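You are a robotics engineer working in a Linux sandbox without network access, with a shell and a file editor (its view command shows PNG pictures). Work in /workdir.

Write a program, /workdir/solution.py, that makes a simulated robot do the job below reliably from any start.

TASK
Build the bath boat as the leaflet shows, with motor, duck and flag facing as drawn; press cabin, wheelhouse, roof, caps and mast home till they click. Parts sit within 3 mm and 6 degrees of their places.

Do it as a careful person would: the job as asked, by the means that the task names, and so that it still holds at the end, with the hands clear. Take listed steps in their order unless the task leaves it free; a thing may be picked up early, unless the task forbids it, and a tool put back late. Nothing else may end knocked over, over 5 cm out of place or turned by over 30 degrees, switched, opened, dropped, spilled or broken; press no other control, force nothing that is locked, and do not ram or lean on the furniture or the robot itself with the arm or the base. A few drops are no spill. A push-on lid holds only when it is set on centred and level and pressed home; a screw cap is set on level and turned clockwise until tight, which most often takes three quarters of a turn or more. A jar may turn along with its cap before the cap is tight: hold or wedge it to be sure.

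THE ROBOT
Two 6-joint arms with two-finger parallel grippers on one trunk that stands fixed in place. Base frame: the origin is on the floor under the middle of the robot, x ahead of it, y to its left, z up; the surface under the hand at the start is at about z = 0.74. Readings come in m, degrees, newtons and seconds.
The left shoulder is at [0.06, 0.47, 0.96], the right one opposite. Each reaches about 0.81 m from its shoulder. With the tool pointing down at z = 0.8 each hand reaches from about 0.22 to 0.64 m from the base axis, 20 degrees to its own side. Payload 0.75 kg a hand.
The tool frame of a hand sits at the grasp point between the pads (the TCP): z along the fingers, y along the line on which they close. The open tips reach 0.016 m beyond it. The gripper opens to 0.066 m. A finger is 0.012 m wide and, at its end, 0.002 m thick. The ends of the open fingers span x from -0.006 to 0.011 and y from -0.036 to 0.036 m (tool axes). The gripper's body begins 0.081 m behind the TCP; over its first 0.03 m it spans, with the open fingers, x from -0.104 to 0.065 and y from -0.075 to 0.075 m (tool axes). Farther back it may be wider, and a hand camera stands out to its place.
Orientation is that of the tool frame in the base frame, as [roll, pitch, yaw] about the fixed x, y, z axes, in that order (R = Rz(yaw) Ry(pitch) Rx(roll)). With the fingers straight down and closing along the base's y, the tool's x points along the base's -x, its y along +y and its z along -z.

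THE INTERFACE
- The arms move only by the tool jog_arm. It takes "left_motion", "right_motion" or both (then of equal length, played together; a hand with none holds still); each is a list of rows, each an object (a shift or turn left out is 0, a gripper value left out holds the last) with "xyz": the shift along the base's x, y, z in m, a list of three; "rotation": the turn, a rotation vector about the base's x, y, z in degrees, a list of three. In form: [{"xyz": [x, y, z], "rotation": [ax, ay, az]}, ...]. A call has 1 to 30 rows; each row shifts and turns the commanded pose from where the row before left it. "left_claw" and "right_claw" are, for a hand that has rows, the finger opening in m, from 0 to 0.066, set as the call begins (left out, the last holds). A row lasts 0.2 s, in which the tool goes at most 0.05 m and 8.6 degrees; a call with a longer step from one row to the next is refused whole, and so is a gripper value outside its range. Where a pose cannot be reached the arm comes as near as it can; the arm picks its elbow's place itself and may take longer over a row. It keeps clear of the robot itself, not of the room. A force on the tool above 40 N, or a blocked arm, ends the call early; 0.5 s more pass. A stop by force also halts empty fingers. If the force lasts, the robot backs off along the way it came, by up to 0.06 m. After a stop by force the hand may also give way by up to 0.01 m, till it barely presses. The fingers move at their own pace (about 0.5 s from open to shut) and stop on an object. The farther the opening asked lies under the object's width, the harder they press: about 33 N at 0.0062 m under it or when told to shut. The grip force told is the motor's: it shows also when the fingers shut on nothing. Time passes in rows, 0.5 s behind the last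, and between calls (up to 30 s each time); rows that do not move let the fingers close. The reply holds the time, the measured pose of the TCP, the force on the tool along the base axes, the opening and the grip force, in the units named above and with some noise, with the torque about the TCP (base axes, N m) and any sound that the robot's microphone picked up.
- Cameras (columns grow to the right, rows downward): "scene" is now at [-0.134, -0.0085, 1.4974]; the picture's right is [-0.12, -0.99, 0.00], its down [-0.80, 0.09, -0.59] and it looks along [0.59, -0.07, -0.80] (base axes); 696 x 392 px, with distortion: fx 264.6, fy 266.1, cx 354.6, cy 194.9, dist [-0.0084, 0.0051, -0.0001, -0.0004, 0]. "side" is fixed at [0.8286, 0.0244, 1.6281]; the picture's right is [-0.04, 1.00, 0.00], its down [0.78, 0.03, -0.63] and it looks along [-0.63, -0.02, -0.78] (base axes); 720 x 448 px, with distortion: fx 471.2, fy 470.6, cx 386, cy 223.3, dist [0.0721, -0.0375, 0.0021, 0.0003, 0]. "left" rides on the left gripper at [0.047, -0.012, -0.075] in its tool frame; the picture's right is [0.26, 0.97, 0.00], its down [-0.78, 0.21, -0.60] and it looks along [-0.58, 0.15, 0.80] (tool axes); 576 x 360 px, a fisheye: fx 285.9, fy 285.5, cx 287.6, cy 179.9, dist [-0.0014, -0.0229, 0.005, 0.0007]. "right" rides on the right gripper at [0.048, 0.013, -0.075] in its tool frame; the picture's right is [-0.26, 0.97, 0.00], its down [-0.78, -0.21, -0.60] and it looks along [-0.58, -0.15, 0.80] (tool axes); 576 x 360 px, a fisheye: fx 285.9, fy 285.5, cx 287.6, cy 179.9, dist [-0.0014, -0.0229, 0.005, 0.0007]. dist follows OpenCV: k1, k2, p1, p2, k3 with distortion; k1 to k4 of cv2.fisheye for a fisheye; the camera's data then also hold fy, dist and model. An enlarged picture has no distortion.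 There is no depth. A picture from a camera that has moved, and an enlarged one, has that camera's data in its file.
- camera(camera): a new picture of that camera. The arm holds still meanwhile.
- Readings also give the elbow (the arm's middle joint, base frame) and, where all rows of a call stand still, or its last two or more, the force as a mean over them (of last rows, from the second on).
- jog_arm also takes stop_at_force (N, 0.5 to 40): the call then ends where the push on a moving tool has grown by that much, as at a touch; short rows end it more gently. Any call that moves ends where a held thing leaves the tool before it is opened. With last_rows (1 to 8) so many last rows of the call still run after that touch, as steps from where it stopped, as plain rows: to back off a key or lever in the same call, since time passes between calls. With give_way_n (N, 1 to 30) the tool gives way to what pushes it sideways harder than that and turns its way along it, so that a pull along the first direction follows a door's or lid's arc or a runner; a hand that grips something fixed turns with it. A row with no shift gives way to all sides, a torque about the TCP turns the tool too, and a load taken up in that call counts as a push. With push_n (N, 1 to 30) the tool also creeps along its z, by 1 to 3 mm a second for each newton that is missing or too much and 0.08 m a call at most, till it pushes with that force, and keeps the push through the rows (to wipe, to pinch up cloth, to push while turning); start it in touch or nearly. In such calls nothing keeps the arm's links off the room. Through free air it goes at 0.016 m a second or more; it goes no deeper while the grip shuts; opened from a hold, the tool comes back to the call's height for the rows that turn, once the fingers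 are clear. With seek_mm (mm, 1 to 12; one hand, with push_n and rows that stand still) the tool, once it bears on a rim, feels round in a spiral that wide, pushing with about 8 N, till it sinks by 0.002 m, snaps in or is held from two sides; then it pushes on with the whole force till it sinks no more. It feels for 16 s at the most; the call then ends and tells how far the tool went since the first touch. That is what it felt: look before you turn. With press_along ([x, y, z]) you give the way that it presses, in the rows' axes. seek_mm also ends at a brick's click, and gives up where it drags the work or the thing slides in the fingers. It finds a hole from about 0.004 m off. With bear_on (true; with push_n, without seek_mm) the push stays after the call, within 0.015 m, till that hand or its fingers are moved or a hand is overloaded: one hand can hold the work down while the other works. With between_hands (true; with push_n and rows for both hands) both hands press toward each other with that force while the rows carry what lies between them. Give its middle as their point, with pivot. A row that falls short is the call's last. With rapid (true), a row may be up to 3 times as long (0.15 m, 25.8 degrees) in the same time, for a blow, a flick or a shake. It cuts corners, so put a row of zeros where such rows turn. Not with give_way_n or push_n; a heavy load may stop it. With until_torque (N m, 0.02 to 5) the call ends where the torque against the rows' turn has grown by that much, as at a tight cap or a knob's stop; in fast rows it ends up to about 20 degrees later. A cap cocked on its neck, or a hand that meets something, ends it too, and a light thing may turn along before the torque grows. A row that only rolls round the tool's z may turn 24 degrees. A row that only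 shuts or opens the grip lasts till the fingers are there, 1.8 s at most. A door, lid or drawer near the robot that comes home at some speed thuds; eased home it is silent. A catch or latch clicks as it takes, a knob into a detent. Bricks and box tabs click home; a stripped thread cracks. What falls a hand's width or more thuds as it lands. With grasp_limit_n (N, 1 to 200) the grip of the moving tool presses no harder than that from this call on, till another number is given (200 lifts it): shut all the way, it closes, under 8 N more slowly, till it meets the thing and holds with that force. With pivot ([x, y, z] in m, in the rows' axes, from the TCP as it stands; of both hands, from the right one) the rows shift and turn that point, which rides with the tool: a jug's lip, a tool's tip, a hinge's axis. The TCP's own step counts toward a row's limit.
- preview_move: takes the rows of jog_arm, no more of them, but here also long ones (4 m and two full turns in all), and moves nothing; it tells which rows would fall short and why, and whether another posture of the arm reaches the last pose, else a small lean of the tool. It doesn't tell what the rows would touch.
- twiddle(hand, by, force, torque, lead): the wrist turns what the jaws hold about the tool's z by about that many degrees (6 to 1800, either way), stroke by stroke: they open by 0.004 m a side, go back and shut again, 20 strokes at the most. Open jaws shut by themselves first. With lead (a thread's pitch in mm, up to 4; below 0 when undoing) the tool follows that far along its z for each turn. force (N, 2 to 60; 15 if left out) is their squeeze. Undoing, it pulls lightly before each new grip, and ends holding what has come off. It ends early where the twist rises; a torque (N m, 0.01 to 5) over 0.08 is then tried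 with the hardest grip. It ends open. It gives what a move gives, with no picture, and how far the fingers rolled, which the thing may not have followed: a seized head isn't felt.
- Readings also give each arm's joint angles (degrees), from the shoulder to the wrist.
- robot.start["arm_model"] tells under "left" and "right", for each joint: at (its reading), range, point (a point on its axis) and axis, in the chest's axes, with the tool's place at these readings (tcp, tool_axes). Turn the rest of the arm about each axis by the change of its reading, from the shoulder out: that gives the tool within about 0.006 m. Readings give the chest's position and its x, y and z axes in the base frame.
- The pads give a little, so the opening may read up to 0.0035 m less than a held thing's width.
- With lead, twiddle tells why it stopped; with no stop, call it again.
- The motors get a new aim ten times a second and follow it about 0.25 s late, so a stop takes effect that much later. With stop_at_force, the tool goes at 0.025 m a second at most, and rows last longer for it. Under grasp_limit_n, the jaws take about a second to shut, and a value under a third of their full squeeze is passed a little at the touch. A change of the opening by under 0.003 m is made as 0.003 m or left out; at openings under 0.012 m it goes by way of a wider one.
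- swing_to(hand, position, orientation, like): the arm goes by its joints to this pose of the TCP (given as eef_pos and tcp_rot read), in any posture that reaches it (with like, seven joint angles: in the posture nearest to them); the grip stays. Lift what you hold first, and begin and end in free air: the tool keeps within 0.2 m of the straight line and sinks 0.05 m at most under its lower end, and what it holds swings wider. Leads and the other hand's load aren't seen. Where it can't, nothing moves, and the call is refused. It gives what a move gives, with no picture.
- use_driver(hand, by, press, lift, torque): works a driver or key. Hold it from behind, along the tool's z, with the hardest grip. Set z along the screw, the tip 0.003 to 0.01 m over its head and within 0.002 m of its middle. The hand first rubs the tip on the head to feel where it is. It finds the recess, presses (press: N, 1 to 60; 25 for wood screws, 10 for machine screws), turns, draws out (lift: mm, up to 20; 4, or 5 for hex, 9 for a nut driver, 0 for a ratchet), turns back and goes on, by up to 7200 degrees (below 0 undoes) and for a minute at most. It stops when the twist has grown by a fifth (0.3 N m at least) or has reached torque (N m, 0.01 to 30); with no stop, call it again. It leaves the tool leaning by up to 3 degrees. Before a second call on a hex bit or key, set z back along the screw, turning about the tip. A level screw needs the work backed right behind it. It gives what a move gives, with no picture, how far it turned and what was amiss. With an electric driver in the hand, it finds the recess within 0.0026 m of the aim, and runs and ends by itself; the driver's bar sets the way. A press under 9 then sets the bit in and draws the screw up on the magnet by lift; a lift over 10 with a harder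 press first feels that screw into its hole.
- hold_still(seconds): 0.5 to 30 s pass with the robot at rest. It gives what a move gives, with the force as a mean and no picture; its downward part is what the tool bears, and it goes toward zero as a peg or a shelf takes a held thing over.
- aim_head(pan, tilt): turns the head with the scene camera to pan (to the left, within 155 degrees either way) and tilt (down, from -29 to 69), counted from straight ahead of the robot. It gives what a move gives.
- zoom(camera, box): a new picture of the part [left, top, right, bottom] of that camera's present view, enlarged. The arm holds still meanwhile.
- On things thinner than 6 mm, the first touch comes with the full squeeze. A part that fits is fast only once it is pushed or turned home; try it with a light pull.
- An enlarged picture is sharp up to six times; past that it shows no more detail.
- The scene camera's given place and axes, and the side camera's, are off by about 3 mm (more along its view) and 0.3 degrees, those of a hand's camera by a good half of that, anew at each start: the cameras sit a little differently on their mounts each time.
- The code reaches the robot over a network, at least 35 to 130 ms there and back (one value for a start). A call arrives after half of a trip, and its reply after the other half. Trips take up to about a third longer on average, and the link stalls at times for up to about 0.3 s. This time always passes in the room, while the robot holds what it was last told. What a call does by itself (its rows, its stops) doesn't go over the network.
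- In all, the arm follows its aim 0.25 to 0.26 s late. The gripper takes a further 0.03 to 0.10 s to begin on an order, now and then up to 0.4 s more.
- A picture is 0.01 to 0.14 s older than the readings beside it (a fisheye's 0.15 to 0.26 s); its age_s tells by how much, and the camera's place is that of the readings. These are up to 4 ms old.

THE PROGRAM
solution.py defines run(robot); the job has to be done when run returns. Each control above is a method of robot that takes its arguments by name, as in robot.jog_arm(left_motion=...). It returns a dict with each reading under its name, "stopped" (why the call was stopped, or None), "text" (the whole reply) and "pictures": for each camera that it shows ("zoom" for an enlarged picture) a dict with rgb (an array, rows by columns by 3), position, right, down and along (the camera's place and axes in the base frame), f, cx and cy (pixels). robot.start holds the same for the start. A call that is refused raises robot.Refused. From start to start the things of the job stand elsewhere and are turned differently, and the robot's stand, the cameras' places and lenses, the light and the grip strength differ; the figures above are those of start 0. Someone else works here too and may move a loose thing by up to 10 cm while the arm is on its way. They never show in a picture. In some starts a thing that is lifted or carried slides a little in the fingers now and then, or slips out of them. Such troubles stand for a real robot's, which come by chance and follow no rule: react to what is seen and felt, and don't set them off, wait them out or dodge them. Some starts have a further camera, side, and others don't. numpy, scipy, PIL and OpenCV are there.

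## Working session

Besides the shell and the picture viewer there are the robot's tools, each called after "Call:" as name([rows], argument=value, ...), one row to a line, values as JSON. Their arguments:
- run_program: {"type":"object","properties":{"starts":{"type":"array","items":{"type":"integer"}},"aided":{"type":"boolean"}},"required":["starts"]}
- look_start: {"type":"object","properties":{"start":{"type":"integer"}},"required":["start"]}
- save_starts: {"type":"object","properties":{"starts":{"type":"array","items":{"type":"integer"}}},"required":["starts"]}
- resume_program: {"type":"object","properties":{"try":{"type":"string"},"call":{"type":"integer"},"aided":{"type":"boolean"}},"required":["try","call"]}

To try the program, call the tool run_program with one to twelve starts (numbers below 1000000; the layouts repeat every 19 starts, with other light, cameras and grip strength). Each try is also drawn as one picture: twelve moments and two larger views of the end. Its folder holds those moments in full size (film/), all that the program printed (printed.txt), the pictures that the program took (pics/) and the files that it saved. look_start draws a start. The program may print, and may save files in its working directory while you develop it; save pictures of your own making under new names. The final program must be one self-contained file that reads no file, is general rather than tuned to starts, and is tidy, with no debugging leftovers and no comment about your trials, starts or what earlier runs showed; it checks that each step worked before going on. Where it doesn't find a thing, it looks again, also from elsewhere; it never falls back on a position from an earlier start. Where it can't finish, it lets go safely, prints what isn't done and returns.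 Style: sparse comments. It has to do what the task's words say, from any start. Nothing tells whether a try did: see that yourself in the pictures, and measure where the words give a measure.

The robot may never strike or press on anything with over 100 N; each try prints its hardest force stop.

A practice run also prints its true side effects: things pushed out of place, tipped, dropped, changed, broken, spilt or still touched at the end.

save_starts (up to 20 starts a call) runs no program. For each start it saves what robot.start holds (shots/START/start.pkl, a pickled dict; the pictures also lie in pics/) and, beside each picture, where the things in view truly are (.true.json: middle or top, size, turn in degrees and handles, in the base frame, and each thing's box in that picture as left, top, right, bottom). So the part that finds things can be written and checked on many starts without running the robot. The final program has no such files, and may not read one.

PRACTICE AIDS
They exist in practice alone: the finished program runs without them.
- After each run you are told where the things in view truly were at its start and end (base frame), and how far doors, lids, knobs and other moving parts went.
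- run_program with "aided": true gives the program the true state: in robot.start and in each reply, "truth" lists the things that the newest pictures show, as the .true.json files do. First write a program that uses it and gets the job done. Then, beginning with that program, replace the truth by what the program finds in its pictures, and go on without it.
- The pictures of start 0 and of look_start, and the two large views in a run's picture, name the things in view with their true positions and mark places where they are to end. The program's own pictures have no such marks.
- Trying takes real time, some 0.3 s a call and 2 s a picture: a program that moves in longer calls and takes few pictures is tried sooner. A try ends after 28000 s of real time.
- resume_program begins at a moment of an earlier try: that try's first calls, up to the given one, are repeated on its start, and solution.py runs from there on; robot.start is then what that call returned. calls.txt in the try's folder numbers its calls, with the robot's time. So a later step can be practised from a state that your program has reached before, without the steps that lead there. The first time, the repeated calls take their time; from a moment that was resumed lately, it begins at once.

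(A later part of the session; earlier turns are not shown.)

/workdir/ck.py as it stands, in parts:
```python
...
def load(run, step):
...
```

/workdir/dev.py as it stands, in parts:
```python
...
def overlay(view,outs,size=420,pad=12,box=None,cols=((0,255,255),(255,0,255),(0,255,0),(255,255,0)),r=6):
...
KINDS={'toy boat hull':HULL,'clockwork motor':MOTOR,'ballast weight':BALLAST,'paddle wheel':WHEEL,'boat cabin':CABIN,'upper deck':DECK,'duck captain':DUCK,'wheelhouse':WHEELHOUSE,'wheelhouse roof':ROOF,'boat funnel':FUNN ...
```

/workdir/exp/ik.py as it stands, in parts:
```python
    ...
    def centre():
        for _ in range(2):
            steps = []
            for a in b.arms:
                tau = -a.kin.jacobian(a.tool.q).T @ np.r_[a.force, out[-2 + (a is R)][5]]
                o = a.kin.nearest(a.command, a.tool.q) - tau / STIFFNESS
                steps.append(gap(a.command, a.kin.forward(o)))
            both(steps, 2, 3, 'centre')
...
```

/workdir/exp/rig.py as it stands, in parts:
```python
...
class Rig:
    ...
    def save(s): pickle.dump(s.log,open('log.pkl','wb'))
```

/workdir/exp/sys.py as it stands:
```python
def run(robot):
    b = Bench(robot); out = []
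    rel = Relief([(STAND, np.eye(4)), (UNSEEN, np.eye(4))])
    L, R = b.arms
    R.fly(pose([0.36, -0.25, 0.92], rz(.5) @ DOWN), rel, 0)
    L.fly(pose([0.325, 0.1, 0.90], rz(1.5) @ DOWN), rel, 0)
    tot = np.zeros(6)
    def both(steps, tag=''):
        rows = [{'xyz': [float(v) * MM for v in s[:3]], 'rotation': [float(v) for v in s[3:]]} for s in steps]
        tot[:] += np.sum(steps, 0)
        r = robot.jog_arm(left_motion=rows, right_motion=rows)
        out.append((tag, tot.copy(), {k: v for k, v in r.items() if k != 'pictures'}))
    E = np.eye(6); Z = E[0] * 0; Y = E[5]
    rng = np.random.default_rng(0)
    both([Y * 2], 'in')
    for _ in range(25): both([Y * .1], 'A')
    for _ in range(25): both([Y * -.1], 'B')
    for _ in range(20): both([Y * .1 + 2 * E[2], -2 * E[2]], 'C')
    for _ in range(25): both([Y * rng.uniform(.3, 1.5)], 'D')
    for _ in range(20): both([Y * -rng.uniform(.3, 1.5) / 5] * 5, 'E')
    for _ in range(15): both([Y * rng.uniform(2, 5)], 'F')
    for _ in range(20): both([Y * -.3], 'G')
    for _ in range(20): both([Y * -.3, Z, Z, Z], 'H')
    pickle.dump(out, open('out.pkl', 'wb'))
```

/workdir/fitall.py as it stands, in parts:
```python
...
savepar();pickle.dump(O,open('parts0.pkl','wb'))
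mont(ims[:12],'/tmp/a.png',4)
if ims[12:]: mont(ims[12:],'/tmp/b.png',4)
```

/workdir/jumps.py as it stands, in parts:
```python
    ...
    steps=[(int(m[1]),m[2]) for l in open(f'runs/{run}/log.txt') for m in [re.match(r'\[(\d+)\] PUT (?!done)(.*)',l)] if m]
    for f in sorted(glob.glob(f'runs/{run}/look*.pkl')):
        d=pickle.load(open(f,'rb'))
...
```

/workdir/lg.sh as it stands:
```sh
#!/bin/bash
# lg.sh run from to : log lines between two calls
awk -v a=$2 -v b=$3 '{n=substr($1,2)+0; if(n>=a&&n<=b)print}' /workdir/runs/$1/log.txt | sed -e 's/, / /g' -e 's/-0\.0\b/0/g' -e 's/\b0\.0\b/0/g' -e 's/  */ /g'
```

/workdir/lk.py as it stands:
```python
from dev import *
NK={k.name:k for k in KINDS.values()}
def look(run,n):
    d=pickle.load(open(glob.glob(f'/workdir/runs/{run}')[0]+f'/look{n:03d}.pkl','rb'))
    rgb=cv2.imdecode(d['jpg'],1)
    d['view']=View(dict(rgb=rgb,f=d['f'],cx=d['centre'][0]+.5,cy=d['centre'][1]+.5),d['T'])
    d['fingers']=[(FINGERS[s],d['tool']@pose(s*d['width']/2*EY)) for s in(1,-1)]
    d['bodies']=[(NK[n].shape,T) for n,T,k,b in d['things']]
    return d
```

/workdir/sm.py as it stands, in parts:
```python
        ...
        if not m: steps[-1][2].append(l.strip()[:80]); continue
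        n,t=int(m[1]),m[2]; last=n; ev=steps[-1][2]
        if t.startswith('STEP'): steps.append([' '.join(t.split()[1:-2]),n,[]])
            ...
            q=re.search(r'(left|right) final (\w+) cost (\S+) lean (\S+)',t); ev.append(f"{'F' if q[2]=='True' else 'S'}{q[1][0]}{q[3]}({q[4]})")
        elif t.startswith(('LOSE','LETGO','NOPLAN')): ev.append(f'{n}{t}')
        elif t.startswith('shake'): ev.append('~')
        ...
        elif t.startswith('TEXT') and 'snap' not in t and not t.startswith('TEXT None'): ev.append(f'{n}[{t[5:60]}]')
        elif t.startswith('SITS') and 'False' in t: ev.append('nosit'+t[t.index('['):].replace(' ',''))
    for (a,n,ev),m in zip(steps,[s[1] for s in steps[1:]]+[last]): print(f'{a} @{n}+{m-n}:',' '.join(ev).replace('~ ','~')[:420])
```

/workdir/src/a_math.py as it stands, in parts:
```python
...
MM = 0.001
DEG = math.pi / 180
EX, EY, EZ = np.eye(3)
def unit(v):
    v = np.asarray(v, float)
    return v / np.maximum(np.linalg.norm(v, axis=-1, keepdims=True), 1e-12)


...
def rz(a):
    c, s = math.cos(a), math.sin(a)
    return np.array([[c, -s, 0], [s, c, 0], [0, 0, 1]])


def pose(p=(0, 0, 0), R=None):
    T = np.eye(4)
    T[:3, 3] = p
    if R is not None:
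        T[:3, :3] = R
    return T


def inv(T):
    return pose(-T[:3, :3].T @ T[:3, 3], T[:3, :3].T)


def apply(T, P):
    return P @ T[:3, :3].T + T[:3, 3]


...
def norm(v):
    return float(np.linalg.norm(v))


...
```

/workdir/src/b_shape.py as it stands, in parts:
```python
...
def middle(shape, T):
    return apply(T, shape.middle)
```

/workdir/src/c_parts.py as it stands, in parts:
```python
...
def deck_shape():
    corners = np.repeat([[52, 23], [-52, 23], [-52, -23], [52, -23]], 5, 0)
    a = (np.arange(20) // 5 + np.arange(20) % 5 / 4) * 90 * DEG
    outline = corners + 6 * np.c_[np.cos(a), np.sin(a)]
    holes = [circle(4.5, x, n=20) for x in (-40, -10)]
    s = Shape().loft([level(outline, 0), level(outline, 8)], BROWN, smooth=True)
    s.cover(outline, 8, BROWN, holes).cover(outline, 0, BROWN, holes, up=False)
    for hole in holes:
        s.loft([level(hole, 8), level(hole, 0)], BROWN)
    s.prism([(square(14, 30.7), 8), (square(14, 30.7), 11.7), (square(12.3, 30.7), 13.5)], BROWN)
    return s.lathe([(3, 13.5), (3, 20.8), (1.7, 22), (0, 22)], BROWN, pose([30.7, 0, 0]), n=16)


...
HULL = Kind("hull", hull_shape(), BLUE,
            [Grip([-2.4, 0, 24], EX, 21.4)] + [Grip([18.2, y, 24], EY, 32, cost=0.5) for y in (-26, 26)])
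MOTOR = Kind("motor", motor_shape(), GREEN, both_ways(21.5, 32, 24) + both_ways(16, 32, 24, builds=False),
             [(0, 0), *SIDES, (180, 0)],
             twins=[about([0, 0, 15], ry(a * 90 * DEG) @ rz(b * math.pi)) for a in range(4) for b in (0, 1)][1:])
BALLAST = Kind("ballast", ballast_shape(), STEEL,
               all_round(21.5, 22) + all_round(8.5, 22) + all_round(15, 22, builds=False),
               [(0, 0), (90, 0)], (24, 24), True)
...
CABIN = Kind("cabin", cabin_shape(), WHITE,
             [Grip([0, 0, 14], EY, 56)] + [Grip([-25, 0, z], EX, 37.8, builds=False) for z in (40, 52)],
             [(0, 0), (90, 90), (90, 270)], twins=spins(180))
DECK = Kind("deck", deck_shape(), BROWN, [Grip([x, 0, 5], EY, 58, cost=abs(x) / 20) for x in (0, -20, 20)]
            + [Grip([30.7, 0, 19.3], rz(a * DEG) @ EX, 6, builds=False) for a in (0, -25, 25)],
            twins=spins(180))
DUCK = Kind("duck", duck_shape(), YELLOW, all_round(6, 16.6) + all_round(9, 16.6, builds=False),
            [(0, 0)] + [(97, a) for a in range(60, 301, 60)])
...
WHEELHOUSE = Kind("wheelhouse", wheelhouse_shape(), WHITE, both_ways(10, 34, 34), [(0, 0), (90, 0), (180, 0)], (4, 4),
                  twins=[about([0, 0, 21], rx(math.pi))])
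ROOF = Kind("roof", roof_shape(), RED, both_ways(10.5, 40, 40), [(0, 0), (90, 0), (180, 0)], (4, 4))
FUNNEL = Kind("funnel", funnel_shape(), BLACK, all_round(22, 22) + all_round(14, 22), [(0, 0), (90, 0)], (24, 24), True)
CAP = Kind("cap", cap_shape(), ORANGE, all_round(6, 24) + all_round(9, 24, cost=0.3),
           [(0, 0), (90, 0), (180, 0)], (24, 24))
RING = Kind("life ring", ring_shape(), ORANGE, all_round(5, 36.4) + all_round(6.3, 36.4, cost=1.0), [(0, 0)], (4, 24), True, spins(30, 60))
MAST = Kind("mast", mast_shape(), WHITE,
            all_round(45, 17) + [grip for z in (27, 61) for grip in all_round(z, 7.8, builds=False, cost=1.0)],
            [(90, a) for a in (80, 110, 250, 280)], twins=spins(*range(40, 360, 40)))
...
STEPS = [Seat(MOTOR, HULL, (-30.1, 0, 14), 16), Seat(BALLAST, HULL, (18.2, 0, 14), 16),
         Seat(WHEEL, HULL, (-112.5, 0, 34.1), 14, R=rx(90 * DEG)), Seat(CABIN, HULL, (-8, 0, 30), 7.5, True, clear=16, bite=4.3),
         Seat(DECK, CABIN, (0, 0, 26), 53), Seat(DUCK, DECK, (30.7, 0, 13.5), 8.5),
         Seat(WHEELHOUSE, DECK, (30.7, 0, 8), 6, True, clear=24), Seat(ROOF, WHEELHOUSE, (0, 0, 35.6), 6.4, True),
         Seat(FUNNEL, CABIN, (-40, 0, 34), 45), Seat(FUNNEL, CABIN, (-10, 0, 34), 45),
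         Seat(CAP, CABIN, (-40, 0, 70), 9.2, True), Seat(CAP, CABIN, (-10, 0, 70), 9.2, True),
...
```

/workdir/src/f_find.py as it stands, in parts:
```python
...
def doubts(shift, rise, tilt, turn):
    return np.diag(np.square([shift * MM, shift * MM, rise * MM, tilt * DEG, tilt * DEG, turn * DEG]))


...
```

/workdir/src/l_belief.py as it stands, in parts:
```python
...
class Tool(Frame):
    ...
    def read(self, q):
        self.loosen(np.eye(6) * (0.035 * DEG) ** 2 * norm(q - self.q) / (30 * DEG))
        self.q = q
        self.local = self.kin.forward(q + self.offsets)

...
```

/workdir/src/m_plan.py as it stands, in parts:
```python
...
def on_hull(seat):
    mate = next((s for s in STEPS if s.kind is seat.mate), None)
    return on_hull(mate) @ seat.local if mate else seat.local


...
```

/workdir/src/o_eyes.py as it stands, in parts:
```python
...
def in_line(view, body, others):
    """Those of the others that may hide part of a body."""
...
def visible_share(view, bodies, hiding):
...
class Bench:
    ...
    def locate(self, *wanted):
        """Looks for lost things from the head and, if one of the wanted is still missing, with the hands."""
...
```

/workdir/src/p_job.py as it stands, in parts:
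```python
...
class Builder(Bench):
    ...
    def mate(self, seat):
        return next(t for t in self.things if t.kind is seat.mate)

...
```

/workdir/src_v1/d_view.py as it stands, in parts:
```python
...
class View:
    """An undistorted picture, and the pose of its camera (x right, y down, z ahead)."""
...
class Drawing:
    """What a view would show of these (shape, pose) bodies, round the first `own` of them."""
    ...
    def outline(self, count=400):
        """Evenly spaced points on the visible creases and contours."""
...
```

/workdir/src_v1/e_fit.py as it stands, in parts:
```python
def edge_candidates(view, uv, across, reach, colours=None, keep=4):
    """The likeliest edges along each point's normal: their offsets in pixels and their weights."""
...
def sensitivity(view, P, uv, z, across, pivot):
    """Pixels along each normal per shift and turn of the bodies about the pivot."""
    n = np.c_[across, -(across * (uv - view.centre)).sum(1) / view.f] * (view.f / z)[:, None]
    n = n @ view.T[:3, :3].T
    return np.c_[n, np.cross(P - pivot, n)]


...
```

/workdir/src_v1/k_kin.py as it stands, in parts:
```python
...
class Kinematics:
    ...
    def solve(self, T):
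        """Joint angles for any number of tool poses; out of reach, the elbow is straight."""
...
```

```bash
cd /workdir; python - <<'E'
s=open('sm.py').read()
s=s.replace("elif t.startswith('SITS') and 'False' in t:","elif t.startswith('SITS') and 'False' in t and not prev.startswith('PLAN'):")
s=s.replace("n,t=int(m[1]),m[2]; last=n;","prev=t if last else ''; n,t=int(m[1]),m[2]; last=n;")
s=s.replace("        elif t.startswith(('LOSE','LETGO','NOPLAN')): ev.append(f'{n}{t}')","        elif t.startswith(('LOSE','LETGO')): ev.append(f'{n}{t}')")
s=s.replace("print(f'{a} @{n}+{m-n}:',' '.join(ev).replace('~ ','~')[:420])","(len(ev)>3 or any(c in ' '.join(ev) for c in '![L')) and print(f'{a} @{n}+{m-n}:',' '.join(ev).replace('~ ','~').replace(' in its seat','').replace(' in fingers','')[:300])")
s=s.replace("[:34]","[:44]")
open('sm.py','w').write(s)
E
./lg.sh 019_start20 524 600 | grep -v " go p" | cut -c1-170 | head -120
```

```text
[524] fit hull ok e0.66 p1.1 n204 m0 [0 0 -0.1] [0 0 0]
[524] fit life ring ok e0.42 p1.7 n271 m0 [0.2 0.4 0.4] [0 0.1 0.1]
[524] fit cabin ok e0.59 p0.8 n250 m1 [0.1 0.1 0.2] [0.2 0 0.1]
[524] fit deck ok e0.60 p2.3 n300 m1 [-0.6 -0.2 -0.2] [-0.4 0.6 0]
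[524] = cabin at [0.3388 -0.0021 0.8101] yaw -89.3 tilt 0.1 sd [0.2 0.3 0.3] [0.2 0.2 0.2] true [0.339 -0.004 0.81] -89.0 0
[524] = hull at [0.3388 -0.0116 0.7625] yaw -89.3 tilt 0.1 sd [0.2 0.3 0.3] [0.1 0.1 0.2] true [0.339 -0.012 0.763] -89.0 0
[524] = deck at [0.3384 -0.0021 0.8075] yaw -89.3 tilt 0.6 sd [0.2 0.3 0.4] [0.3 0.5 0.2] true [0.338 -0.004 0.807] -89.0 0
[524] PUT done snapped False
[524] SITS deck True [0 -0.5 0] [-0.6 -0.4 0]
[524] STEP 5 duck call 524
[524] PLAN duck left final True cost 1.1 lean 0->1 w17 goal [0.339 -0.033 0.81] t 0
[524] SITS duck False [-254.8 117.2 -59.6] [0.6 -0.6 156.1]
[524] PICK duck
[527] LOOK 79 l ['duck']
[528] fit hull ok e0.49 p0.7 n300 m2 [0.6 0.3 0.9] [-0.1 0.1 0.1]
[528] fit duck ok e0.46 p1.2 n300 m1 [0 0.3 0.9] [-0.4 0.1 0.1]
[528] fit deck ok e0.56 p2.0 n300 m5 [0.6 -0.1 0.5] [-0.4 -0.5 0.4]
[528] = duck at [0.4525 0.2214 0.7615] yaw 66.7 tilt 0.1 sd [0.2 0.3 0.4] [0.2 0.2 0.3] true [0.45 0.22 0.761] 68.0 0
[529] miss [0.3 0 -1.0] [-0.2 0.2 0] 
[530] l grip 26.6 -> 27.0 F [3 -1 4] 0.1
[531] miss [0.8 -0.4 0] [-0.1 0.2 -0.1] 
[531] LOOK 80 l ['duck']
[532] fit hull ok e0.59 p0.5 n176 m2 [-0.6 -0.6 -0.4] [-0.1 0.1 0]
[532] fit wheelhouse BAD e0.01 p-0.9 n300 m0 [0.1 0.1 -0.1] [-0.1 0.1 0]
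[532] fit duck ok e0.38 p0.7 n300 m2 [-0.1 0.4 0] [-0.2 -0.2 0.3]
[532] = duck at [0.4526 0.2215 0.7615] yaw 66.8 tilt 0.1 sd [0.2 0.2 0.4] [0.2 0.2 0.3] true [0.45 0.22 0.761] 68.0 0
[533] miss [2.7 -0.8 1.0] [-0.3 -0.6 0.1] 
[534] miss [-0.6 -0.2 1.4] [-0.1 0.1 -0.1] 
[535] miss [-1.3 0.5 -1.2] [-0.1 0.1 -0.1] 
[536] miss [-1.9 1.1 -1.2] [0.2 0.3 0] 
[537] miss [0.2 0 1.5] [0.1 0.2 0] 
[538] l grip 0 -> 15.9 F [-1 0 3] 27.9
[539] miss [0.1 -0.5 3.6] [0.1 0.1 0.2] 
[540] miss [1.4 -1.5 0.5] [0.1 0.1 0.2] 
[540] PUT duck
[543] LOOK 81 l ['duck' 'hull' 'deck']
[544] fit hull ok e0.60 p2.0 n261 m3 [-1.1 -1.1 -0.8] [0.1 0.1 -0.1]
[544] fit wheelhouse ok e0.52 p0.7 n300 m1 [-0.2 -0.6 0] [0.2 -0.1 0]
[544] fit deck ok e0.61 p2.1 n300 m5 [-0.1 -0.9 0.5] [0.4 -0.1 -0.2]
[544] fit duck ok e0.43 p1.5 n300 m5 [0.6 0.9 1.4] [0.5 0.9 0]
[544] = hull at [0.339 -0.0118 0.7625] yaw -89.2 tilt 0.1 sd [0.2 0.3 0.4] [0.1 0.1 0.1] true [0.339 -0.012 0.763] -89.0 0
[544] = deck at [0.3385 -0.0026 0.8075] yaw -89.2 tilt 0.4 sd [0.2 0.3 0.4] [0.2 0.3 0.2] true [0.338 -0.004 0.807] -89.0 0
[544] = duck at [0.3431 -0.0369 0.8565] yaw -89.1 tilt 2.0 sd [0.2 0.3 0.6] [0.6 0.6 0.7] true [0.343 -0.037 0.855] -88.0 2
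[544] in hand [-0.5 -0.2 -2.6] [-0.8 -0.3 0] offset [3.9 -2.0 33.0] tilt 1.7
[545] miss [-0.9 -0.9 0.5] [-0.1 -0.3 -0.1] h 29.0
[546] miss [0.8 0.5 -0.2] [-0.1 0.1 0.1] h 22.7
[546] LOOK 82 l ['duck' 'hull' 'deck']
[547] fit hull ok e0.56 p2.1 n209 m1 [0.2 0.3 -0.1] [0.1 0 0]
[547] fit wheelhouse ok e0.56 p0.7 n300 m1 [0 -0.5 0.2] [0.2 0 0.1]
[547] fit deck ok e0.60 p2.1 n300 m3 [0 -0.5 0.7] [0.2 0.1 -0.2]
[547] fit duck ok e0.45 p1.5 n300 m0 [0.1 -0.1 0.3] [-0.1 0.2 -0.3]
[547] = hull at [0.339 -0.0117 0.7625] yaw -89.2 tilt 0.1 sd [0.2 0.2 0.3] [0.1 0.1 0.1] true [0.339 -0.012 0.763] -89.0 0
[547] = deck at [0.3385 -0.0026 0.8075] yaw -89.3 tilt 0.3 sd [0.2 0.2 0.3] [0.1 0.2 0.2] true [0.338 -0.004 0.807] -89.0 0
[547] = duck at [0.3395 -0.039 0.8462] yaw -89.8 tilt 0.7 sd [0.2 0.3 0.5] [0.5 0.5 0.7] true [0.339 -0.039 0.845] -88.0 1
[547] in hand [-0.5 -0.3 -2.7] [-1.0 -0.2 0.3] offset [0.6 -4.3 22.7] tilt 0.1
[548] miss [-0.2 -0.4 -0.2] [0 0.3 0.4] h 17.7
[549] miss [0.4 -0.1 -0.8] [-0.1 0.3 0] h 14.3
[549] LOOK 83 l ['duck' 'hull' 'deck']
[550] fit hull ok e0.57 p2.0 n199 m1 [0.4 0.1 -0.1] [0.1 0 0]
[550] fit wheelhouse ok e0.60 p0.7 n300 m1 [0 0.3 -0.3] [0.2 -0.1 0]
[550] fit deck ok e0.61 p2.1 n300 m3 [0.2 -0.5 0.2] [0.3 0 -0.1]
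[550] fit duck ok e0.46 p1.5 n300 m0 [0 -0.1 0.2] [0.1 0 0]
[550] = hull at [0.3391 -0.0117 0.7625] yaw -89.3 tilt 0.1 sd [0.2 0.2 0.3] [0.1 0.1 0.1] true [0.339 -0.012 0.763] -89.0 0
[550] = deck at [0.3386 -0.0026 0.8075] yaw -89.3 tilt 0.2 sd [0.2 0.2 0.3] [0.1 0.2 0.2] true [0.338 -0.004 0.807] -89.0 0
[550] = duck at [0.3389 -0.0372 0.8377] yaw -89.5 tilt 0.4 sd [0.2 0.3 0.5] [0.5 0.5 0.7] true [0.338 -0.037 0.836] -88.0 0
[550] in hand [-0.5 -0.3 -2.8] [-1.0 -0.3 0.2] offset [0 -2.4 14.2] tilt 0.1
[550] ENGAGE entry 8.5
[551] miss [0.1 0.7 -3.0] [0.2 0.3 -0.1] h 14.0
[552] miss [0.7 0.2 0.6] [0.2 0.3 0] h 9.4
[553] miss [-0.1 -1.0 0.1] [0.3 0.7 0.1] h 9.9
[554] miss [-0.2 0 -0.5] [0.6 0.7 0.1] h 10.5
[555] miss [0 0.6 -4.6] [0.8 0.7 0] h 8.6
[556] miss [0 1.0 -4.3] [1.1 0.9 0.2] h 7.8
[557] shake 0.0015 [0 0 -2.0] h 7.2 ([-2.0 1.3 7.2] [0.7 0.6 0.2]) 
[558] miss [1.3 -0.3 -3.0] [1.0 0.7 0.3] h 6.5
[559] shake 0.003 [3.0 -5.0 -1.0] h 2.0 ([-4.1 4.7 2.0] [0.2 0.2 0.5]) 
[559] ENGAGED aside [0. 0. 0.]
[560] miss [1.6 -1.4 -2.0] [1.1 0.7 0.5] h 2.0
[560] DRAG [-1.6 1.4 2.0]
[560] LOOK 84 l ['duck' 'hull' 'deck']
[561] fit hull ok e0.56 p2.0 n220 m0 [0 0.1 0] [0 0 0]
[561] fit deck ok e0.58 p1.9 n300 m5 [0.6 -1.1 0.3] [0.3 0 0]
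[561] fit duck ok e0.49 p1.6 n300 m0 [0 -0.2 0.5] [0.6 -0.2 0.2]
[561] = hull at [0.3372 -0.0068 0.7625] yaw -90.3 tilt 0.1 sd [0.3 0.3 0.3] [0.1 0.1 0.2] true [0.337 -0.007 0.763] -90.0 0
[561] = deck at [0.3373 0.0016 0.8075] yaw -90.3 tilt 0.2 sd [0.2 0.3 0.3] [0.1 0.2 0.2] true [0.337 0 0.807] -90.0 0
[561] = duck at [0.3374 -0.0352 0.8257] yaw -89.8 tilt 0.8 sd [0.2 0.3 0.6] [0.6 0.6 0.7] true [0.337 -0.035 0.824] -89.0 1
[561] in hand [-0.5 -0.4 -3.1] [-0.8 -0.8 0.1] offset [0.6 -4.9 2.3] tilt 1.1
[562] miss [-0.2 -2.3 3.8] [-0.1 0.2 0] h 4.5
[563] miss [0.5 -2.6 3.8] [0.3 0.1 -0.1] h 19.7
[563] TROUBLE the duck is not square in its seat
[564] l grip 0 -> 15.9 F [0 1 -5] 27.3
[564] PLAN duck left final True cost 2.2 lean 2->1 w17 goal [0.337 -0.029 0.81] hold t 1006.9
[564] PUT duck
[567] LOOK 85 l ['duck' 'hull' 'deck']
[568] fit hull ok e0.63 p2.0 n250 m1 [-0.2 0.2 -0.2] [0.1 0 0.1]
[568] fit wheelhouse ok e0.54 p0.8 n300 m1 [0.1 -0.6 0.1] [0.1 0 0.1]
[568] fit deck ok e0.57 p2.1 n300 m7 [0.6 -0.8 0.4] [0.2 -0.1 0.7]
[568] fit duck ok e0.45 p1.5 n300 m0 [0 0 -0.2] [-0.2 -0.2 0.1]
[568] = hull at [0.3372 -0.0068 0.7625] yaw -90.1 tilt 0.1 sd [0.3 0.3 0.3] [0.1 0.1 0.2] true [0.337 -0.007 0.763] -90.0 0
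[568] = deck at [0.3375 0.0014 0.8076] yaw -89.8 tilt 0.1 sd [0.3 0.3 0.3] [0.1 0.2 0.2] true [0.337 0 0.807] -89.0 0
[568] = duck at [0.3397 -0.0364 0.8623] yaw -90.5 tilt 0.6 sd [0.2 0.3 0.5] [0.5 0.6 0.7] true [0.339 -0.037 0.86] -89.0 1
[568] in hand [-0.5 -0.4 -3.0] [-0.7 -0.7 0] offset [2.1 -5.6 38.6] tilt 0.4
[569] miss [0.5 -0.4 -2.9] [0.3 0.2 0.3] h 32.4
[570] miss [-0.3 0.6 -1.3] [0.2 0.3 -0.1] h 23.8
[570] LOOK 86 l ['duck' 'hull' 'deck']
[571] fit hull ok e0.57 p2.1 n225 m1 [-0.3 0.1 0] [0 0 -0.1]
[571] fit wheelhouse ok e0.55 p0.8 n300 m0 [0 -0.4 0.1] [0.2 0 0.1]
[571] fit deck ok e0.59 p2.1 n300 m3 [0.1 -0.3 0.2] [0.2 -0.1 0.3]
[571] fit duck ok e0.47 p1.6 n300 m0 [0 -0.1 0.1] [0 0 0]
[571] = hull at [0.3371 -0.0067 0.7625] yaw -90.1 tilt 0.1 sd [0.2 0.2 0.3] [0.1 0.1 0.1] true [0.337 -0.007 0.763] -90.0 0
[571] = deck at [0.3375 0.0013 0.8076] yaw -89.7 tilt 0.1 sd [0.2 0.2 0.3] [0.1 0.2 0.2] true [0.337 0 0.807] -89.0 0
[571] = duck at [0.3392 -0.0355 0.8476] yaw -89.8 tilt 0.5 sd [0.2 0.3 0.5] [0.5 0.5 0.7] true [0.339 -0.036 0.846] -89.0 1
[571] in hand [-0.5 -0.4 -3.0] [-0.7 -0.6 0] offset [1.6 -4.6 24.0] tilt 0.4
[572] miss [-0.9 2.1 -3.6] [0.2 0.1 0.1] h 21.1
[573] miss [0.6 -1.4 2.6] [-0.5 -0.2 -0.1] h 10.9
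[573] LOOK 87 l ['duck' 'hull' 'deck']
[574] fit hull ok e0.59 p2.1 n202 m1 [-0.1 -0.1 0.2] [0 0 -0.1]
[574] fit deck ok e0.54 p2.0 n300 m3 [0.2 -0.1 0.1] [0.2 -0.1 0.3]
[574] fit duck ok e0.48 p1.5 n300 m0 [0 0 0] [0 0.1 -0.2]
[574] = hull at [0.3371 -0.0068 0.7625] yaw -90.2 tilt 0.1 sd [0.2 0.2 0.3] [0.1 0.1 0.1] true [0.337 -0.007 0.763] -90.0 0
```

```bash
cd /workdir; export OMP_NUM_THREADS=1 OPENBLAS_NUM_THREADS=1
cat > seats.py <<'E'
from lk import *
import collections
TRUE={k.name:n for n,k in KINDS.items()}
acc=collections.defaultdict(list); acc2=collections.defaultdict(list)
for run in sorted(glob.glob('runs/%s_*'%sys.argv[1])):
    for f in sorted(glob.glob(run+'/look*.pkl'))[::3]:
        d=pickle.load(open(f,'rb')); tr=d['truth'] or []
        def true(name,T):
            c=[u for u in tr if u['name']==TRUE[name]]
            c=[u for u in c if norm(u['centre']-middle(NK[name].shape,T))<.008]
            return c and c[0]
        th={n:T for n,T,k,b in d['things'] if b or n=='hull'}
        for n,T,k,b in d['things']:
            if not b: continue
            seat=min((s for s in STEPS if s.kind is NK[n]),key=lambda s:norm((th['hull']@on_hull(s))[:3,3]-T[:3,3]))
            m=seat.mate.name if seat.mate.name!='wheelhouse' else 'deck'
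            if m not in th: continue
            u,v=true(n,T),true(m,th[m])
            if not(u and v): continue
            rel=rz(-v['yaw']*DEG)@(np.array(u['centre'])-v['centre'])+NK[m].shape.middle
            model=middle(seat.kind.shape,inv(on_hull(next((s for s in STEPS if s.kind is NK[m]))))@on_hull(seat) if m!='hull' else seat.local)
            acc[STEPS.index(seat),n,run].append((rel-model)/MM)
            acc2[STEPS.index(seat),n,run].append((middle(seat.kind.shape,inv(th[m])@T)-model)/MM)
for i in range(14):
    a=np.array([np.mean(v,0) for k,v in acc.items() if k[0]==i]); b=np.array([np.mean(v,0) for k,v in acc2.items() if k[0]==i])
    if len(a): print(i,STEPS[i].kind.name,len(a),'true-model',a.mean(0),'sd',a.std(0),'belief-model',b.mean(0),b.std(0))
E
python seats.py 019
cat > t.py <<'E'
from lk import *
ims=[]
for run,n in (('019_start20',78),('019_start20',81),('019_start19',58),('019_start25',55)):
    d=look(run,n); v=d['view']; i=[t[0] for t in d['things']].index('deck'); b=d['bodies'][i]
    o=Drawing(v,[b]+d['fingers'],1,300).outline(500)
    ims.append(overlay(v,[o],size=560,r=10))
Image.fromarray(np.vstack([np.hstack(ims[:2]),np.hstack(ims[2:])])).save('/tmp/a.png')
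E
python t.py
```

```text
0 motor 10 true-model [ 1.18  0.02 -0.2 ] sd [0.27 0.2  0.  ] belief-model [ 0.02 -0.09  0.36] [0.35 0.31 0.42]
1 ballast 12 true-model [ 1.1  -0.02 -0.1 ] sd [0.29 0.32 0.  ] belief-model [-0.14 -0.18  0.23] [0.3 0.4 0.2]
2 paddle wheel 12 true-model [ 1.46 -0.28 -0.07] sd [0.28 1.61 0.28] belief-model [-0.1   0.11  0.03] [0.3  1.07 0.13]
3 cabin 12 true-model [ 1.19 -0.08  0.13] sd [0.18 0.17 0.28] belief-model [-0.34 -0.02  0.82] [0.28 0.14 0.17]
4 deck 12 true-model [-0.07  0.01 -0.26] sd [0.21 0.3  0.22] belief-model [ 0.62 -0.09  0.09] [0.33 0.36 0.1 ]
5 duck 4 true-model [2.76 0.02 1.04] sd [0.16 0.15 0.07] belief-model [ 2.31 -0.   -0.13] [0.2  0.14 0.43]
6 wheelhouse 7 true-model [ 3.32  0.03 -0.  ] sd [0.06 0.13 0.  ] belief-model [2.17 0.25 0.02] [0.74 0.7  0.38]
7 roof 7 true-model [3.32 0.04 0.9 ] sd [0.05 0.12 0.  ] belief-model [ 2.67  0.08 -0.04] [0.39 0.29 0.29]
8 funnel 6 true-model [ 0.15  0.13 -0.07] sd [0.32 0.22 0.47] belief-model [-0.08 -0.08 -0.32] [0.24 0.29 0.28]
9 funnel 6 true-model [-0.02  0.   -0.07] sd [0.28 0.36 0.47] belief-model [ 0.23 -0.15 -0.18] [0.25 0.34 0.14]
10 cap 7 true-model [0.01 0.01 0.53] sd [0.08 0.13 0.49] belief-model [-0.06 -0.08  0.15] [0.33 0.23 0.14]
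11 cap 7 true-model [0.01 0.16 0.53] sd [0.03 0.18 0.49] belief-model [ 0.11 -0.    0.07] [0.21 0.15 0.07]
12 life ring 5 true-model [ 0.67 -0.14 -0.05] sd [0.28 0.47 0.  ] belief-model [0.53 0.01 1.68] [0.34 0.32 0.56]
```

View /tmp/a.png

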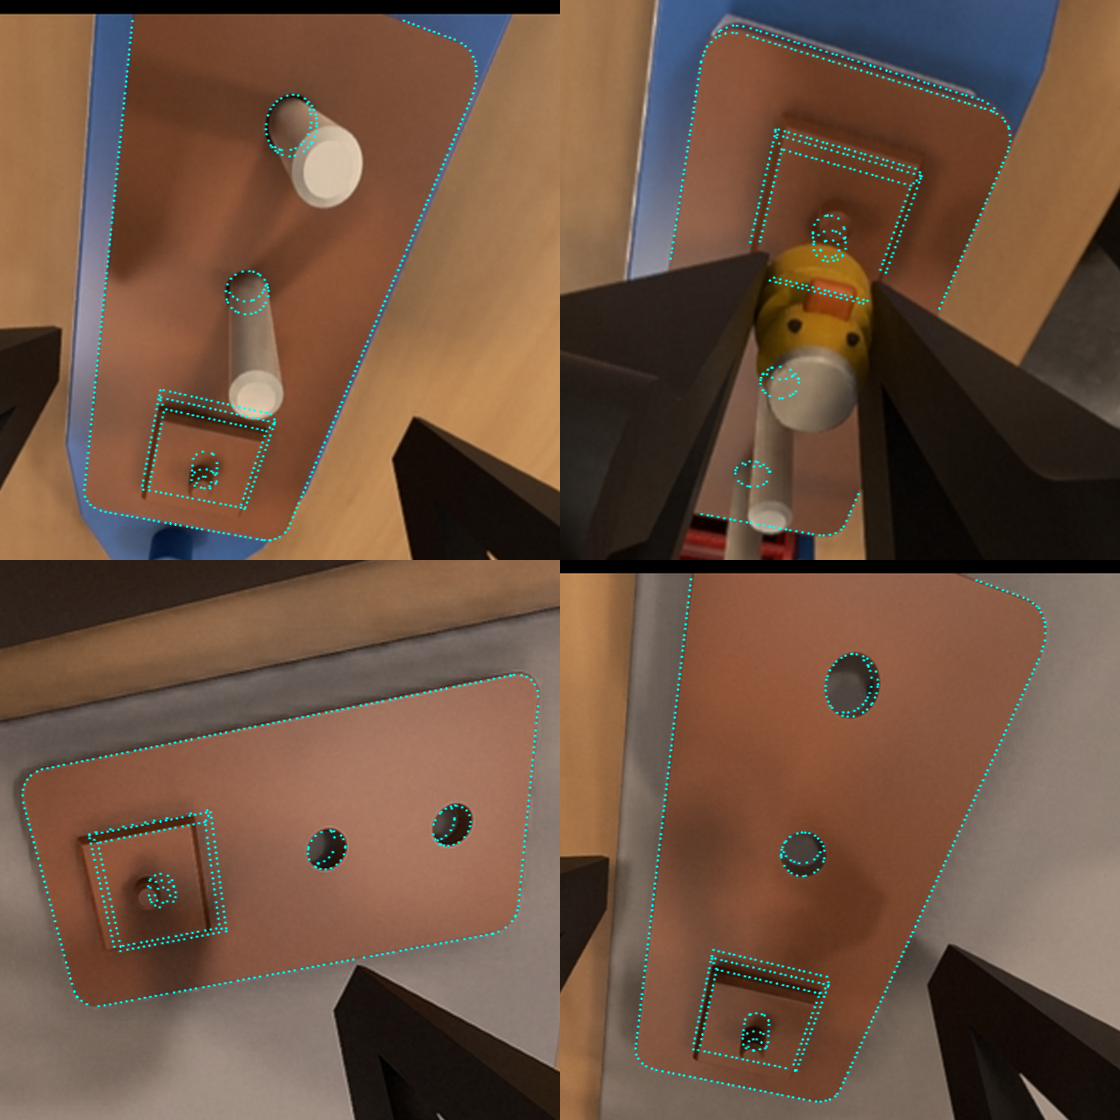

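```bash
cd /workdir; export OMP_NUM_THREADS=1 OPENBLAS_NUM_THREADS=1
sed -i 's/square(14, 30.7), 8), (square(14, 30.7), 11.7), (square(12.3, 30.7), 13.5)/square(14, 34), 8), (square(14, 34), 12), (square(12.3, 34), 14)/; s/\[(3, 13.5), (3, 20.8), (1.7, 22), (0, 22)\], BROWN, pose(\[30.7, 0, 0\])/[(3, 14), (3, 20.8), (1.7, 22), (0, 22)], BROWN, pose([34, 0, 0])/; s/Grip(\[30.7, 0, 19.3\]/Grip([34, 0, 19.3]/; s/Seat(DUCK, DECK, (30.7, 0, 13.5), 8.5)/Seat(DUCK, DECK, (34, 0, 14), 8)/; s/Seat(WHEELHOUSE, DECK, (30.7, 0, 8)/Seat(WHEELHOUSE, DECK, (34, 0, 8)/' src/c_parts.py; grep -n "30\.7" src/*.py
cat > refine.py <<'E'
# bundle-like refinement: per-look pose nuisance (tight prior), shared shape parameters
from lk import *
def gather(name,runs='019',maxd=0.2,limit=120,states=('free','built'),count=700):
    out=[]; files=[f for r in sorted(glob.glob(f'runs/{runs}_*')) for f in sorted(glob.glob(r+'/look*.pkl'))]
    np.random.default_rng(0).shuffle(files)
    for f in files:
        d=pickle.load(open(f,'rb'))
        for i,(n,T,known,built) in enumerate(d['things']):
            if n!=name or not known: continue
            state='held' if d['held']==i else 'built' if built else 'free'
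            sh=NK[n].shape
            if state not in states or norm(middle(sh,T)-d['T'][:3,3])>maxd: continue
            tr=[u for u in d['truth'] or [] if KINDS.get(u['name']) is NK[n] and norm(u['centre']-middle(sh,T))<.005]
            if not tr: continue
            e=look(f.split('/')[1],int(f[-7:-4])); v=e['view']
            others=in_line(v,(sh,T),e['fingers']+[b for j,b in enumerate(e['bodies']) if j!=i and e['things'][j][2]])
            if visible_share(v,[(sh,T)],others)<(0.15 if n=='hull' else 0.5): continue
            out.append(dict(v=v,T=T,others=others,state=state,f=f))
            v.cache={}; v.smooth=None
        if len(out)>=limit: break
    return out
def prep(L):
    v=L['v']; return View(dict(rgb=v.rgb,f=v.f,cx=v.centre[0]+.5,cy=v.centre[1]+.5),v.T)
def refine(shape,looks,modes,zsd=0.4,reach=7,count=700,blurs=(3,2,1.4,1,.8,.8)):
    """modes: name -> f(P mm) -> displacement (n,3) per mm"""
    D=[]
    for L in looks:
        v=prep(L);T=L['T']
        o=Drawing(v,[(shape,T)]+L['others'],1,400).outline(count)
        if len(o.P)<40: continue
        P,uv,z,ac=o.locate(v); off,w=edge_candidates(v,uv,ac,reach,o.colours)
        J=sensitivity(v,P,uv,z,ac,middle(shape,T)); Pl=apply(inv(T),P)/MM
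        A=np.stack([((f(Pl)@T[:3,:3].T)*J[:,:3]).sum(1)*MM for f in modes.values()],1)
        D.append([J,A,off,w,np.zeros(6),np.linalg.inv(doubts(2,zsd if L['state']!='held' else 3,.4 if L['state']!='held' else 3,3))])
    s=np.zeros(len(modes))
    for blur in blurs:
        N=np.eye(len(s))/2**2; b=np.zeros(len(s)); keep=[]
        for d in D:
            J,A,off,w,x,pri=d
            near=w*np.exp(-.5*((off-(J@x+A@s)[:,None])/blur)**2); tot=near.sum(1)+1e-9
            t=(near*off).sum(1)/tot; W=tot/(tot+.12)/blur**2*min(1,80/len(t))
            Hxx=np.linalg.inv(J.T@(J*W[:,None])+pri); Hxs=J.T@(A*W[:,None]); gx=J.T@(W*t)
            N+=A.T@(A*W[:,None])-Hxs.T@Hxx@Hxs; b+=A.T@(W*t)-Hxs.T@Hxx@gx; keep.append((Hxx,Hxs,gx))
        s=np.linalg.solve(N,b)
        for d,(Hxx,Hxs,gx) in zip(D,keep): d[4]=Hxx@(gx-Hxs@s)
    print(len(D),'looks:',' '.join(f'{k}={a:+.2f}({e:.2f})' for k,a,e in zip(modes,s,np.sqrt(np.diag(np.linalg.inv(N))))),'dz',np.round(np.mean([d[4][2] for d in D])/MM,2))
def mv(sel,d): return lambda P: sel(*P.T)[:,None]*np.array(d,float)
def rad(sel,cx=0,cy=0): return lambda P: sel(*P.T)[:,None]*unit((P-[cx,cy,0])*[1,1,0])
def out(sel,k,c=0): return lambda P: sel(*P.T)[:,None]*np.sign(P[:,k:k+1]-c)*np.eye(3)[k]
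def sq(sel,c=0): return lambda P: sel(*P.T)[:,None]*np.sign((P-[c,0,0])*[1,1,0])
R=np.hypot; A=np.abs
E
cat > t.py <<'E'
from refine import *
t0=time.time()
boss=lambda x,y,z:(A(x-34)<14.5)&(A(y)<14.5)&(R(x-34,y)>5); peg=lambda x,y,z:R(x-34,y)<4
refine(DECK.shape,gather('deck'),dict(L=out(lambda x,y,z:A(x)>53,0),W=out(lambda x,y,z:A(y)>24,1),top=mv(lambda x,y,z:(A(z-8)<.1),EZ),
 bossx=mv(boss,EX),bossw=sq(lambda x,y,z:boss(x,y,z)&(z<12.1),34),bosstw=sq(lambda x,y,z:boss(x,y,z)&(z>13.5),34),bossz=mv(lambda x,y,z:boss(x,y,z)&(z>13.5),EZ),bossz2=mv(lambda x,y,z:boss(x,y,z)&(A(z-12)<.2),EZ),
 pegx=mv(peg,EX),pegr=rad(peg,34),pegz=mv(lambda x,y,z:peg(x,y,z)&(z>20.5),EZ),h1=mv(lambda x,y,z:R(x+40,y)<5,EX),h2=mv(lambda x,y,z:R(x+10,y)<5,EX),hr=lambda P:rad(lambda x,y,z:R(x+40,y)<5,-40)(P)+rad(lambda x,y,z:R(x+10,y)<5,-10)(P)))
print(time.time()-t0)
sock=lambda x,y,z:(R(x-90.6,y)<8)&(z>29); bal=lambda x,y,z:R(x-18.2,y)<12.3; mot=lambda x,y,z:(A(x+30.1)<17.2)&(A(y)<13.2)
sf=lambda x,y,z:(A(x-40.9)<3.1)&(A(A(y)-21.7)<3.1)&(z>29); sa=lambda x,y,z:(A(x+56.9)<3.1)&(A(A(y)-21.7)<3.1)&(z>29)
fork=lambda x,y,z:(x<-99)&(z>31.2); arm=lambda x,y,z:x<-80.2
refine(HULL.shape,gather('hull',maxd=.24,limit=200),dict(W=out(lambda x,y,z:(A(y)>41)&(x>-80.1),1),stern=mv(lambda x,y,z:A(x+80)<.1,EX),bow=mv(lambda x,y,z:x>105,EX),
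 sockx=mv(sock,EX),sockR=rad(lambda x,y,z:sock(x,y,z)&(R(x-90.6,y)>6),90.6),sockr=rad(lambda x,y,z:sock(x,y,z)&(R(x-90.6,y)<6),90.6),sockz=mv(lambda x,y,z:sock(x,y,z)&(z>45.5),EZ),
 balx=mv(bal,EX),balr=rad(bal,18.2),motx=mv(mot,EX),motL=out(mot,0,-30.1),motW=out(mot,1),sfx=mv(sf,EX),sax=mv(sa,EX),sy=out(lambda *p:sf(*p)|sa(*p),1),sz=mv(lambda x,y,z:(sf(x,y,z)|sa(x,y,z))&(z>37),EZ),
 forkx=mv(fork,EX),forkz=mv(lambda x,y,z:fork(x,y,z)&(z>45),EZ),army=out(arm,1),armw=lambda P:arm(*P.T)[:,None]*(np.sign(P[:,1])*np.sign(A(P[:,1])-29.1))[:,None]*EY),count=1200)
print(time.time()-t0)
E
python t.py
```

```text
120 looks: L=+0.19(0.03) W=+0.12(0.01) top=-0.45(0.04) bossx=+0.13(0.03) bossw=-0.27(0.01) bosstw=+0.15(0.01) bossz=-0.57(0.06) bossz2=-0.56(0.06) pegx=+0.01(0.04) pegr=+0.03(0.02) pegz=-0.04(0.07) h1=-0.23(0.05) h2=-0.11(0.04) hr=+0.17(0.02) dz 0.01
6.5345237255096436
200 looks: W=+0.01(0.01) stern=+0.18(0.05) bow=+0.11(0.02) sockx=-0.11(0.03) sockR=+0.12(0.01) sockr=-0.05(0.02) sockz=+0.53(0.05) balx=+0.18(0.07) balr=-0.03(0.02) motx=+0.08(0.06) motL=+0.11(0.03) motW=-0.02(0.02) sfx=+0.18(0.07) sax=+0.18(0.06) sy=-0.08(0.02) sz=+0.02(0.07) forkx=+0.17(0.05) forkz=-0.03(0.06) army=-0.10(0.02) armw=+0.03(0.01) dz 0.0
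14.53203535079956
```

```bash
cd /workdir; export OMP_NUM_THREADS=1 OPENBLAS_NUM_THREADS=1
cat > t.py <<'E'
from refine import *
al=lambda x,y,z:x>-1e9
def tube(P):
    r=unit(P*[1,1,0]); return unit(P-13.5*r-5*EZ)
print('ring');G=gather('life ring',states=('free',));refine(RING.shape,G,dict(R=rad(al),r=tube,up=mv(al,EZ)),zsd=.3)
refine(RING.shape,G,dict(R=rad(al),r=tube),zsd=.3)
post=lambda c:(lambda x,y,z:(R(x-c,y)<4.5)&(z>25))
print('cabin');refine(CABIN.shape,gather('cabin',states=('free',)),dict(L=out(lambda x,y,z:A(x)>54,0),W=out(lambda x,y,z:A(y)>27,1),top=mv(lambda x,y,z:A(z-26)<.1,EZ),p1=mv(post(-40),EX),p2=mv(post(-10),EX),pr=lambda P:rad(post(-40),-40)(P)+rad(post(-10),-10)(P),pz=mv(lambda x,y,z:z>77,EZ)),zsd=.3)
print('roof');refine(ROOF.shape,gather('roof',states=('free',)),dict(W=sq(lambda x,y,z:(np.maximum(A(x),A(y))>19.5)),Wt=sq(lambda x,y,z:z>14.9),top=mv(lambda x,y,z:z>13,EZ),under=mv(lambda x,y,z:A(z-6.4)<.1,EZ),lip=sq(lambda x,y,z:(z<6.3))),zsd=.3)
print('wh');refine(WHEELHOUSE.shape,gather('wheelhouse',states=('free',)),dict(W=sq(lambda x,y,z:(np.maximum(A(x),A(y))>16.9)),w=sq(lambda x,y,z:A(np.maximum(A(x),A(y))-14.4)<.1),top=mv(lambda x,y,z:z>41.9,EZ),sill=mv(lambda x,y,z:A(z-16)<.1,EZ),lint=mv(lambda x,y,z:A(z-36.2)<.1,EZ)),zsd=.3)
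print('duck');refine(DUCK.shape,gather('duck',states=('free',)),dict(body=rad(lambda x,y,z:z<14.5),head=rad(lambda x,y,z:(z>14.6)&(z<24.3)&(R(x,y)<7.3)),hat=rad(lambda x,y,z:z>24.3),hatz=mv(lambda x,y,z:z>26.9,EZ),hatb=mv(lambda x,y,z:A(z-24.4)<.05,EZ),beak=mv(lambda x,y,z:x>9,EX),beakz=mv(lambda x,y,z:(x>7.3)&(z>17),EZ),beakw=out(lambda x,y,z:(x>7.3)&(z>17),1)),zsd=.3)
print('cap');refine(CAP.shape,gather('cap',states=('free',)),dict(R=rad(lambda x,y,z:R(x,y)>11.5),Rt=rad(lambda x,y,z:A(R(x,y)-11)<.3),blk=rad(lambda x,y,z:A(R(x,y)-8)<.3),top=mv(lambda x,y,z:z>11,EZ)),zsd=.3)
print('funnel');refine(FUNNEL.shape,gather('funnel',states=('free',)),dict(R=rad(lambda x,y,z:R(x,y)>10.5),r=rad(lambda x,y,z:R(x,y)<6),L=out(lambda x,y,z:A(z-18)>16,2,18),band=out(lambda x,y,z:A(A(z-18)-5.2)<.05,2,18)),zsd=.3)
print('motor');refine(MOTOR.shape,gather('motor',states=('free',)),dict(L=out(lambda x,y,z:(A(x)>15.9),0),W=out(lambda x,y,z:A(y)>11.9,1),top=mv(lambda x,y,z:A(z-30)<.1,EZ)),zsd=.3)
print('ballast');refine(BALLAST.shape,gather('ballast',states=('free',)),dict(R=rad(lambda x,y,z:R(x,y)>10.5),r=rad(lambda x,y,z:R(x,y)<10),L=out(lambda x,y,z:A(z-15)>13,2,15)),zsd=.3)
flag=lambda x,y,z:(x<-4.2)&(z>60)
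print('mast');refine(MAST.shape,gather('mast',states=('free',),maxd=.22),dict(r=rad(lambda x,y,z:R(x,y)<4.1),R=rad(lambda x,y,z:(R(x,y)>8)&(z<55)),foot=mv(lambda x,y,z:z<1.5,EZ),top=mv(lambda x,y,z:z>91,EZ),c0=mv(lambda x,y,z:A(z-38)<.05,EZ),tip=lambda P:flag(*P.T)[:,None]*(P[:,:1]+3.6)/24.5*EX,fz=mv(flag,EZ),fw=lambda P:flag(*P.T)[:,None]*(P[:,2:]-80)/10*EZ),zsd=.5)
ims=[]
for run,n in (('019_start20',200),('019_start22',215),('019_start23',230),('019_start24',232)):
    for k in range(n,n+40):
        d=look(run,k); i=[t[0] for t in d['things']].index('life ring'); b=d['bodies'][i]
        if d['held'] is None and norm(inv(d['bodies'][0][1])@b[1][:,3]-[.09,0,.03,1])<.006: break
    v=d['view']; b=(RING.shape,d['bodies'][0][1]@pose([.0906,0,.03]))
    o=Drawing(v,[b]+d['fingers']+d['bodies'][:1],1,300).outline(200)
    ims.append(overlay(v,[o],size=400,r=10,pad=25))
Image.fromarray(np.hstack(ims)).save('/tmp/a.png')
E
python t.py
```

```text
ring
87 looks: R=+0.09(0.03) r=+0.14(0.01) up=-1.04(0.28) dz 0.0
87 looks: R=-0.03(0.01) r=+0.10(0.01) dz -0.01
cabin
58 looks: L=+0.06(0.03) W=-0.02(0.02) top=-0.10(0.03) p1=-0.09(0.03) p2=+0.00(0.03) pr=+0.06(0.01) pz=+0.02(0.05) dz 0.04
roof
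17 looks: W=-0.13(0.03) Wt=+0.17(0.03) top=+0.31(0.13) under=+0.28(0.14) lip=-0.99(0.22) dz -0.01
wh
120 looks: W=+0.01(0.01) w=-0.17(0.01) top=-0.04(0.03) sill=-0.19(0.02) lint=+0.01(0.03) dz 0.0
duck
120 looks: body=+0.10(0.01) head=+0.20(0.01) hat=+0.11(0.01) hatz=+0.19(0.03) hatb=+0.45(0.03) beak=-0.74(0.02) beakz=-0.07(0.05) beakw=-0.01(0.02) dz -0.02
cap
49 looks: R=-0.00(0.01) Rt=+0.74(0.01) blk=-0.09(0.01) top=-0.15(0.05) dz 0.0
funnel
117 looks: R=-0.03(0.01) r=-0.31(0.01) L=+0.09(0.03) band=-0.07(0.02) dz -0.01
motor
54 looks: L=-0.01(0.01) W=-0.02(0.01) top=+0.09(0.02) dz -0.06
ballast
70 looks: R=-0.02(0.01) r=+0.03(0.01) L=+0.21(0.02) dz -0.01
mast
47 looks: r=+0.07(0.01) R=-0.02(0.02) foot=-0.10(0.07) top=-0.03(0.05) c0=-0.05(0.05) tip=-0.22(0.09) fz=-0.05(0.05) fw=-0.10(0.05) dz 0.01
```

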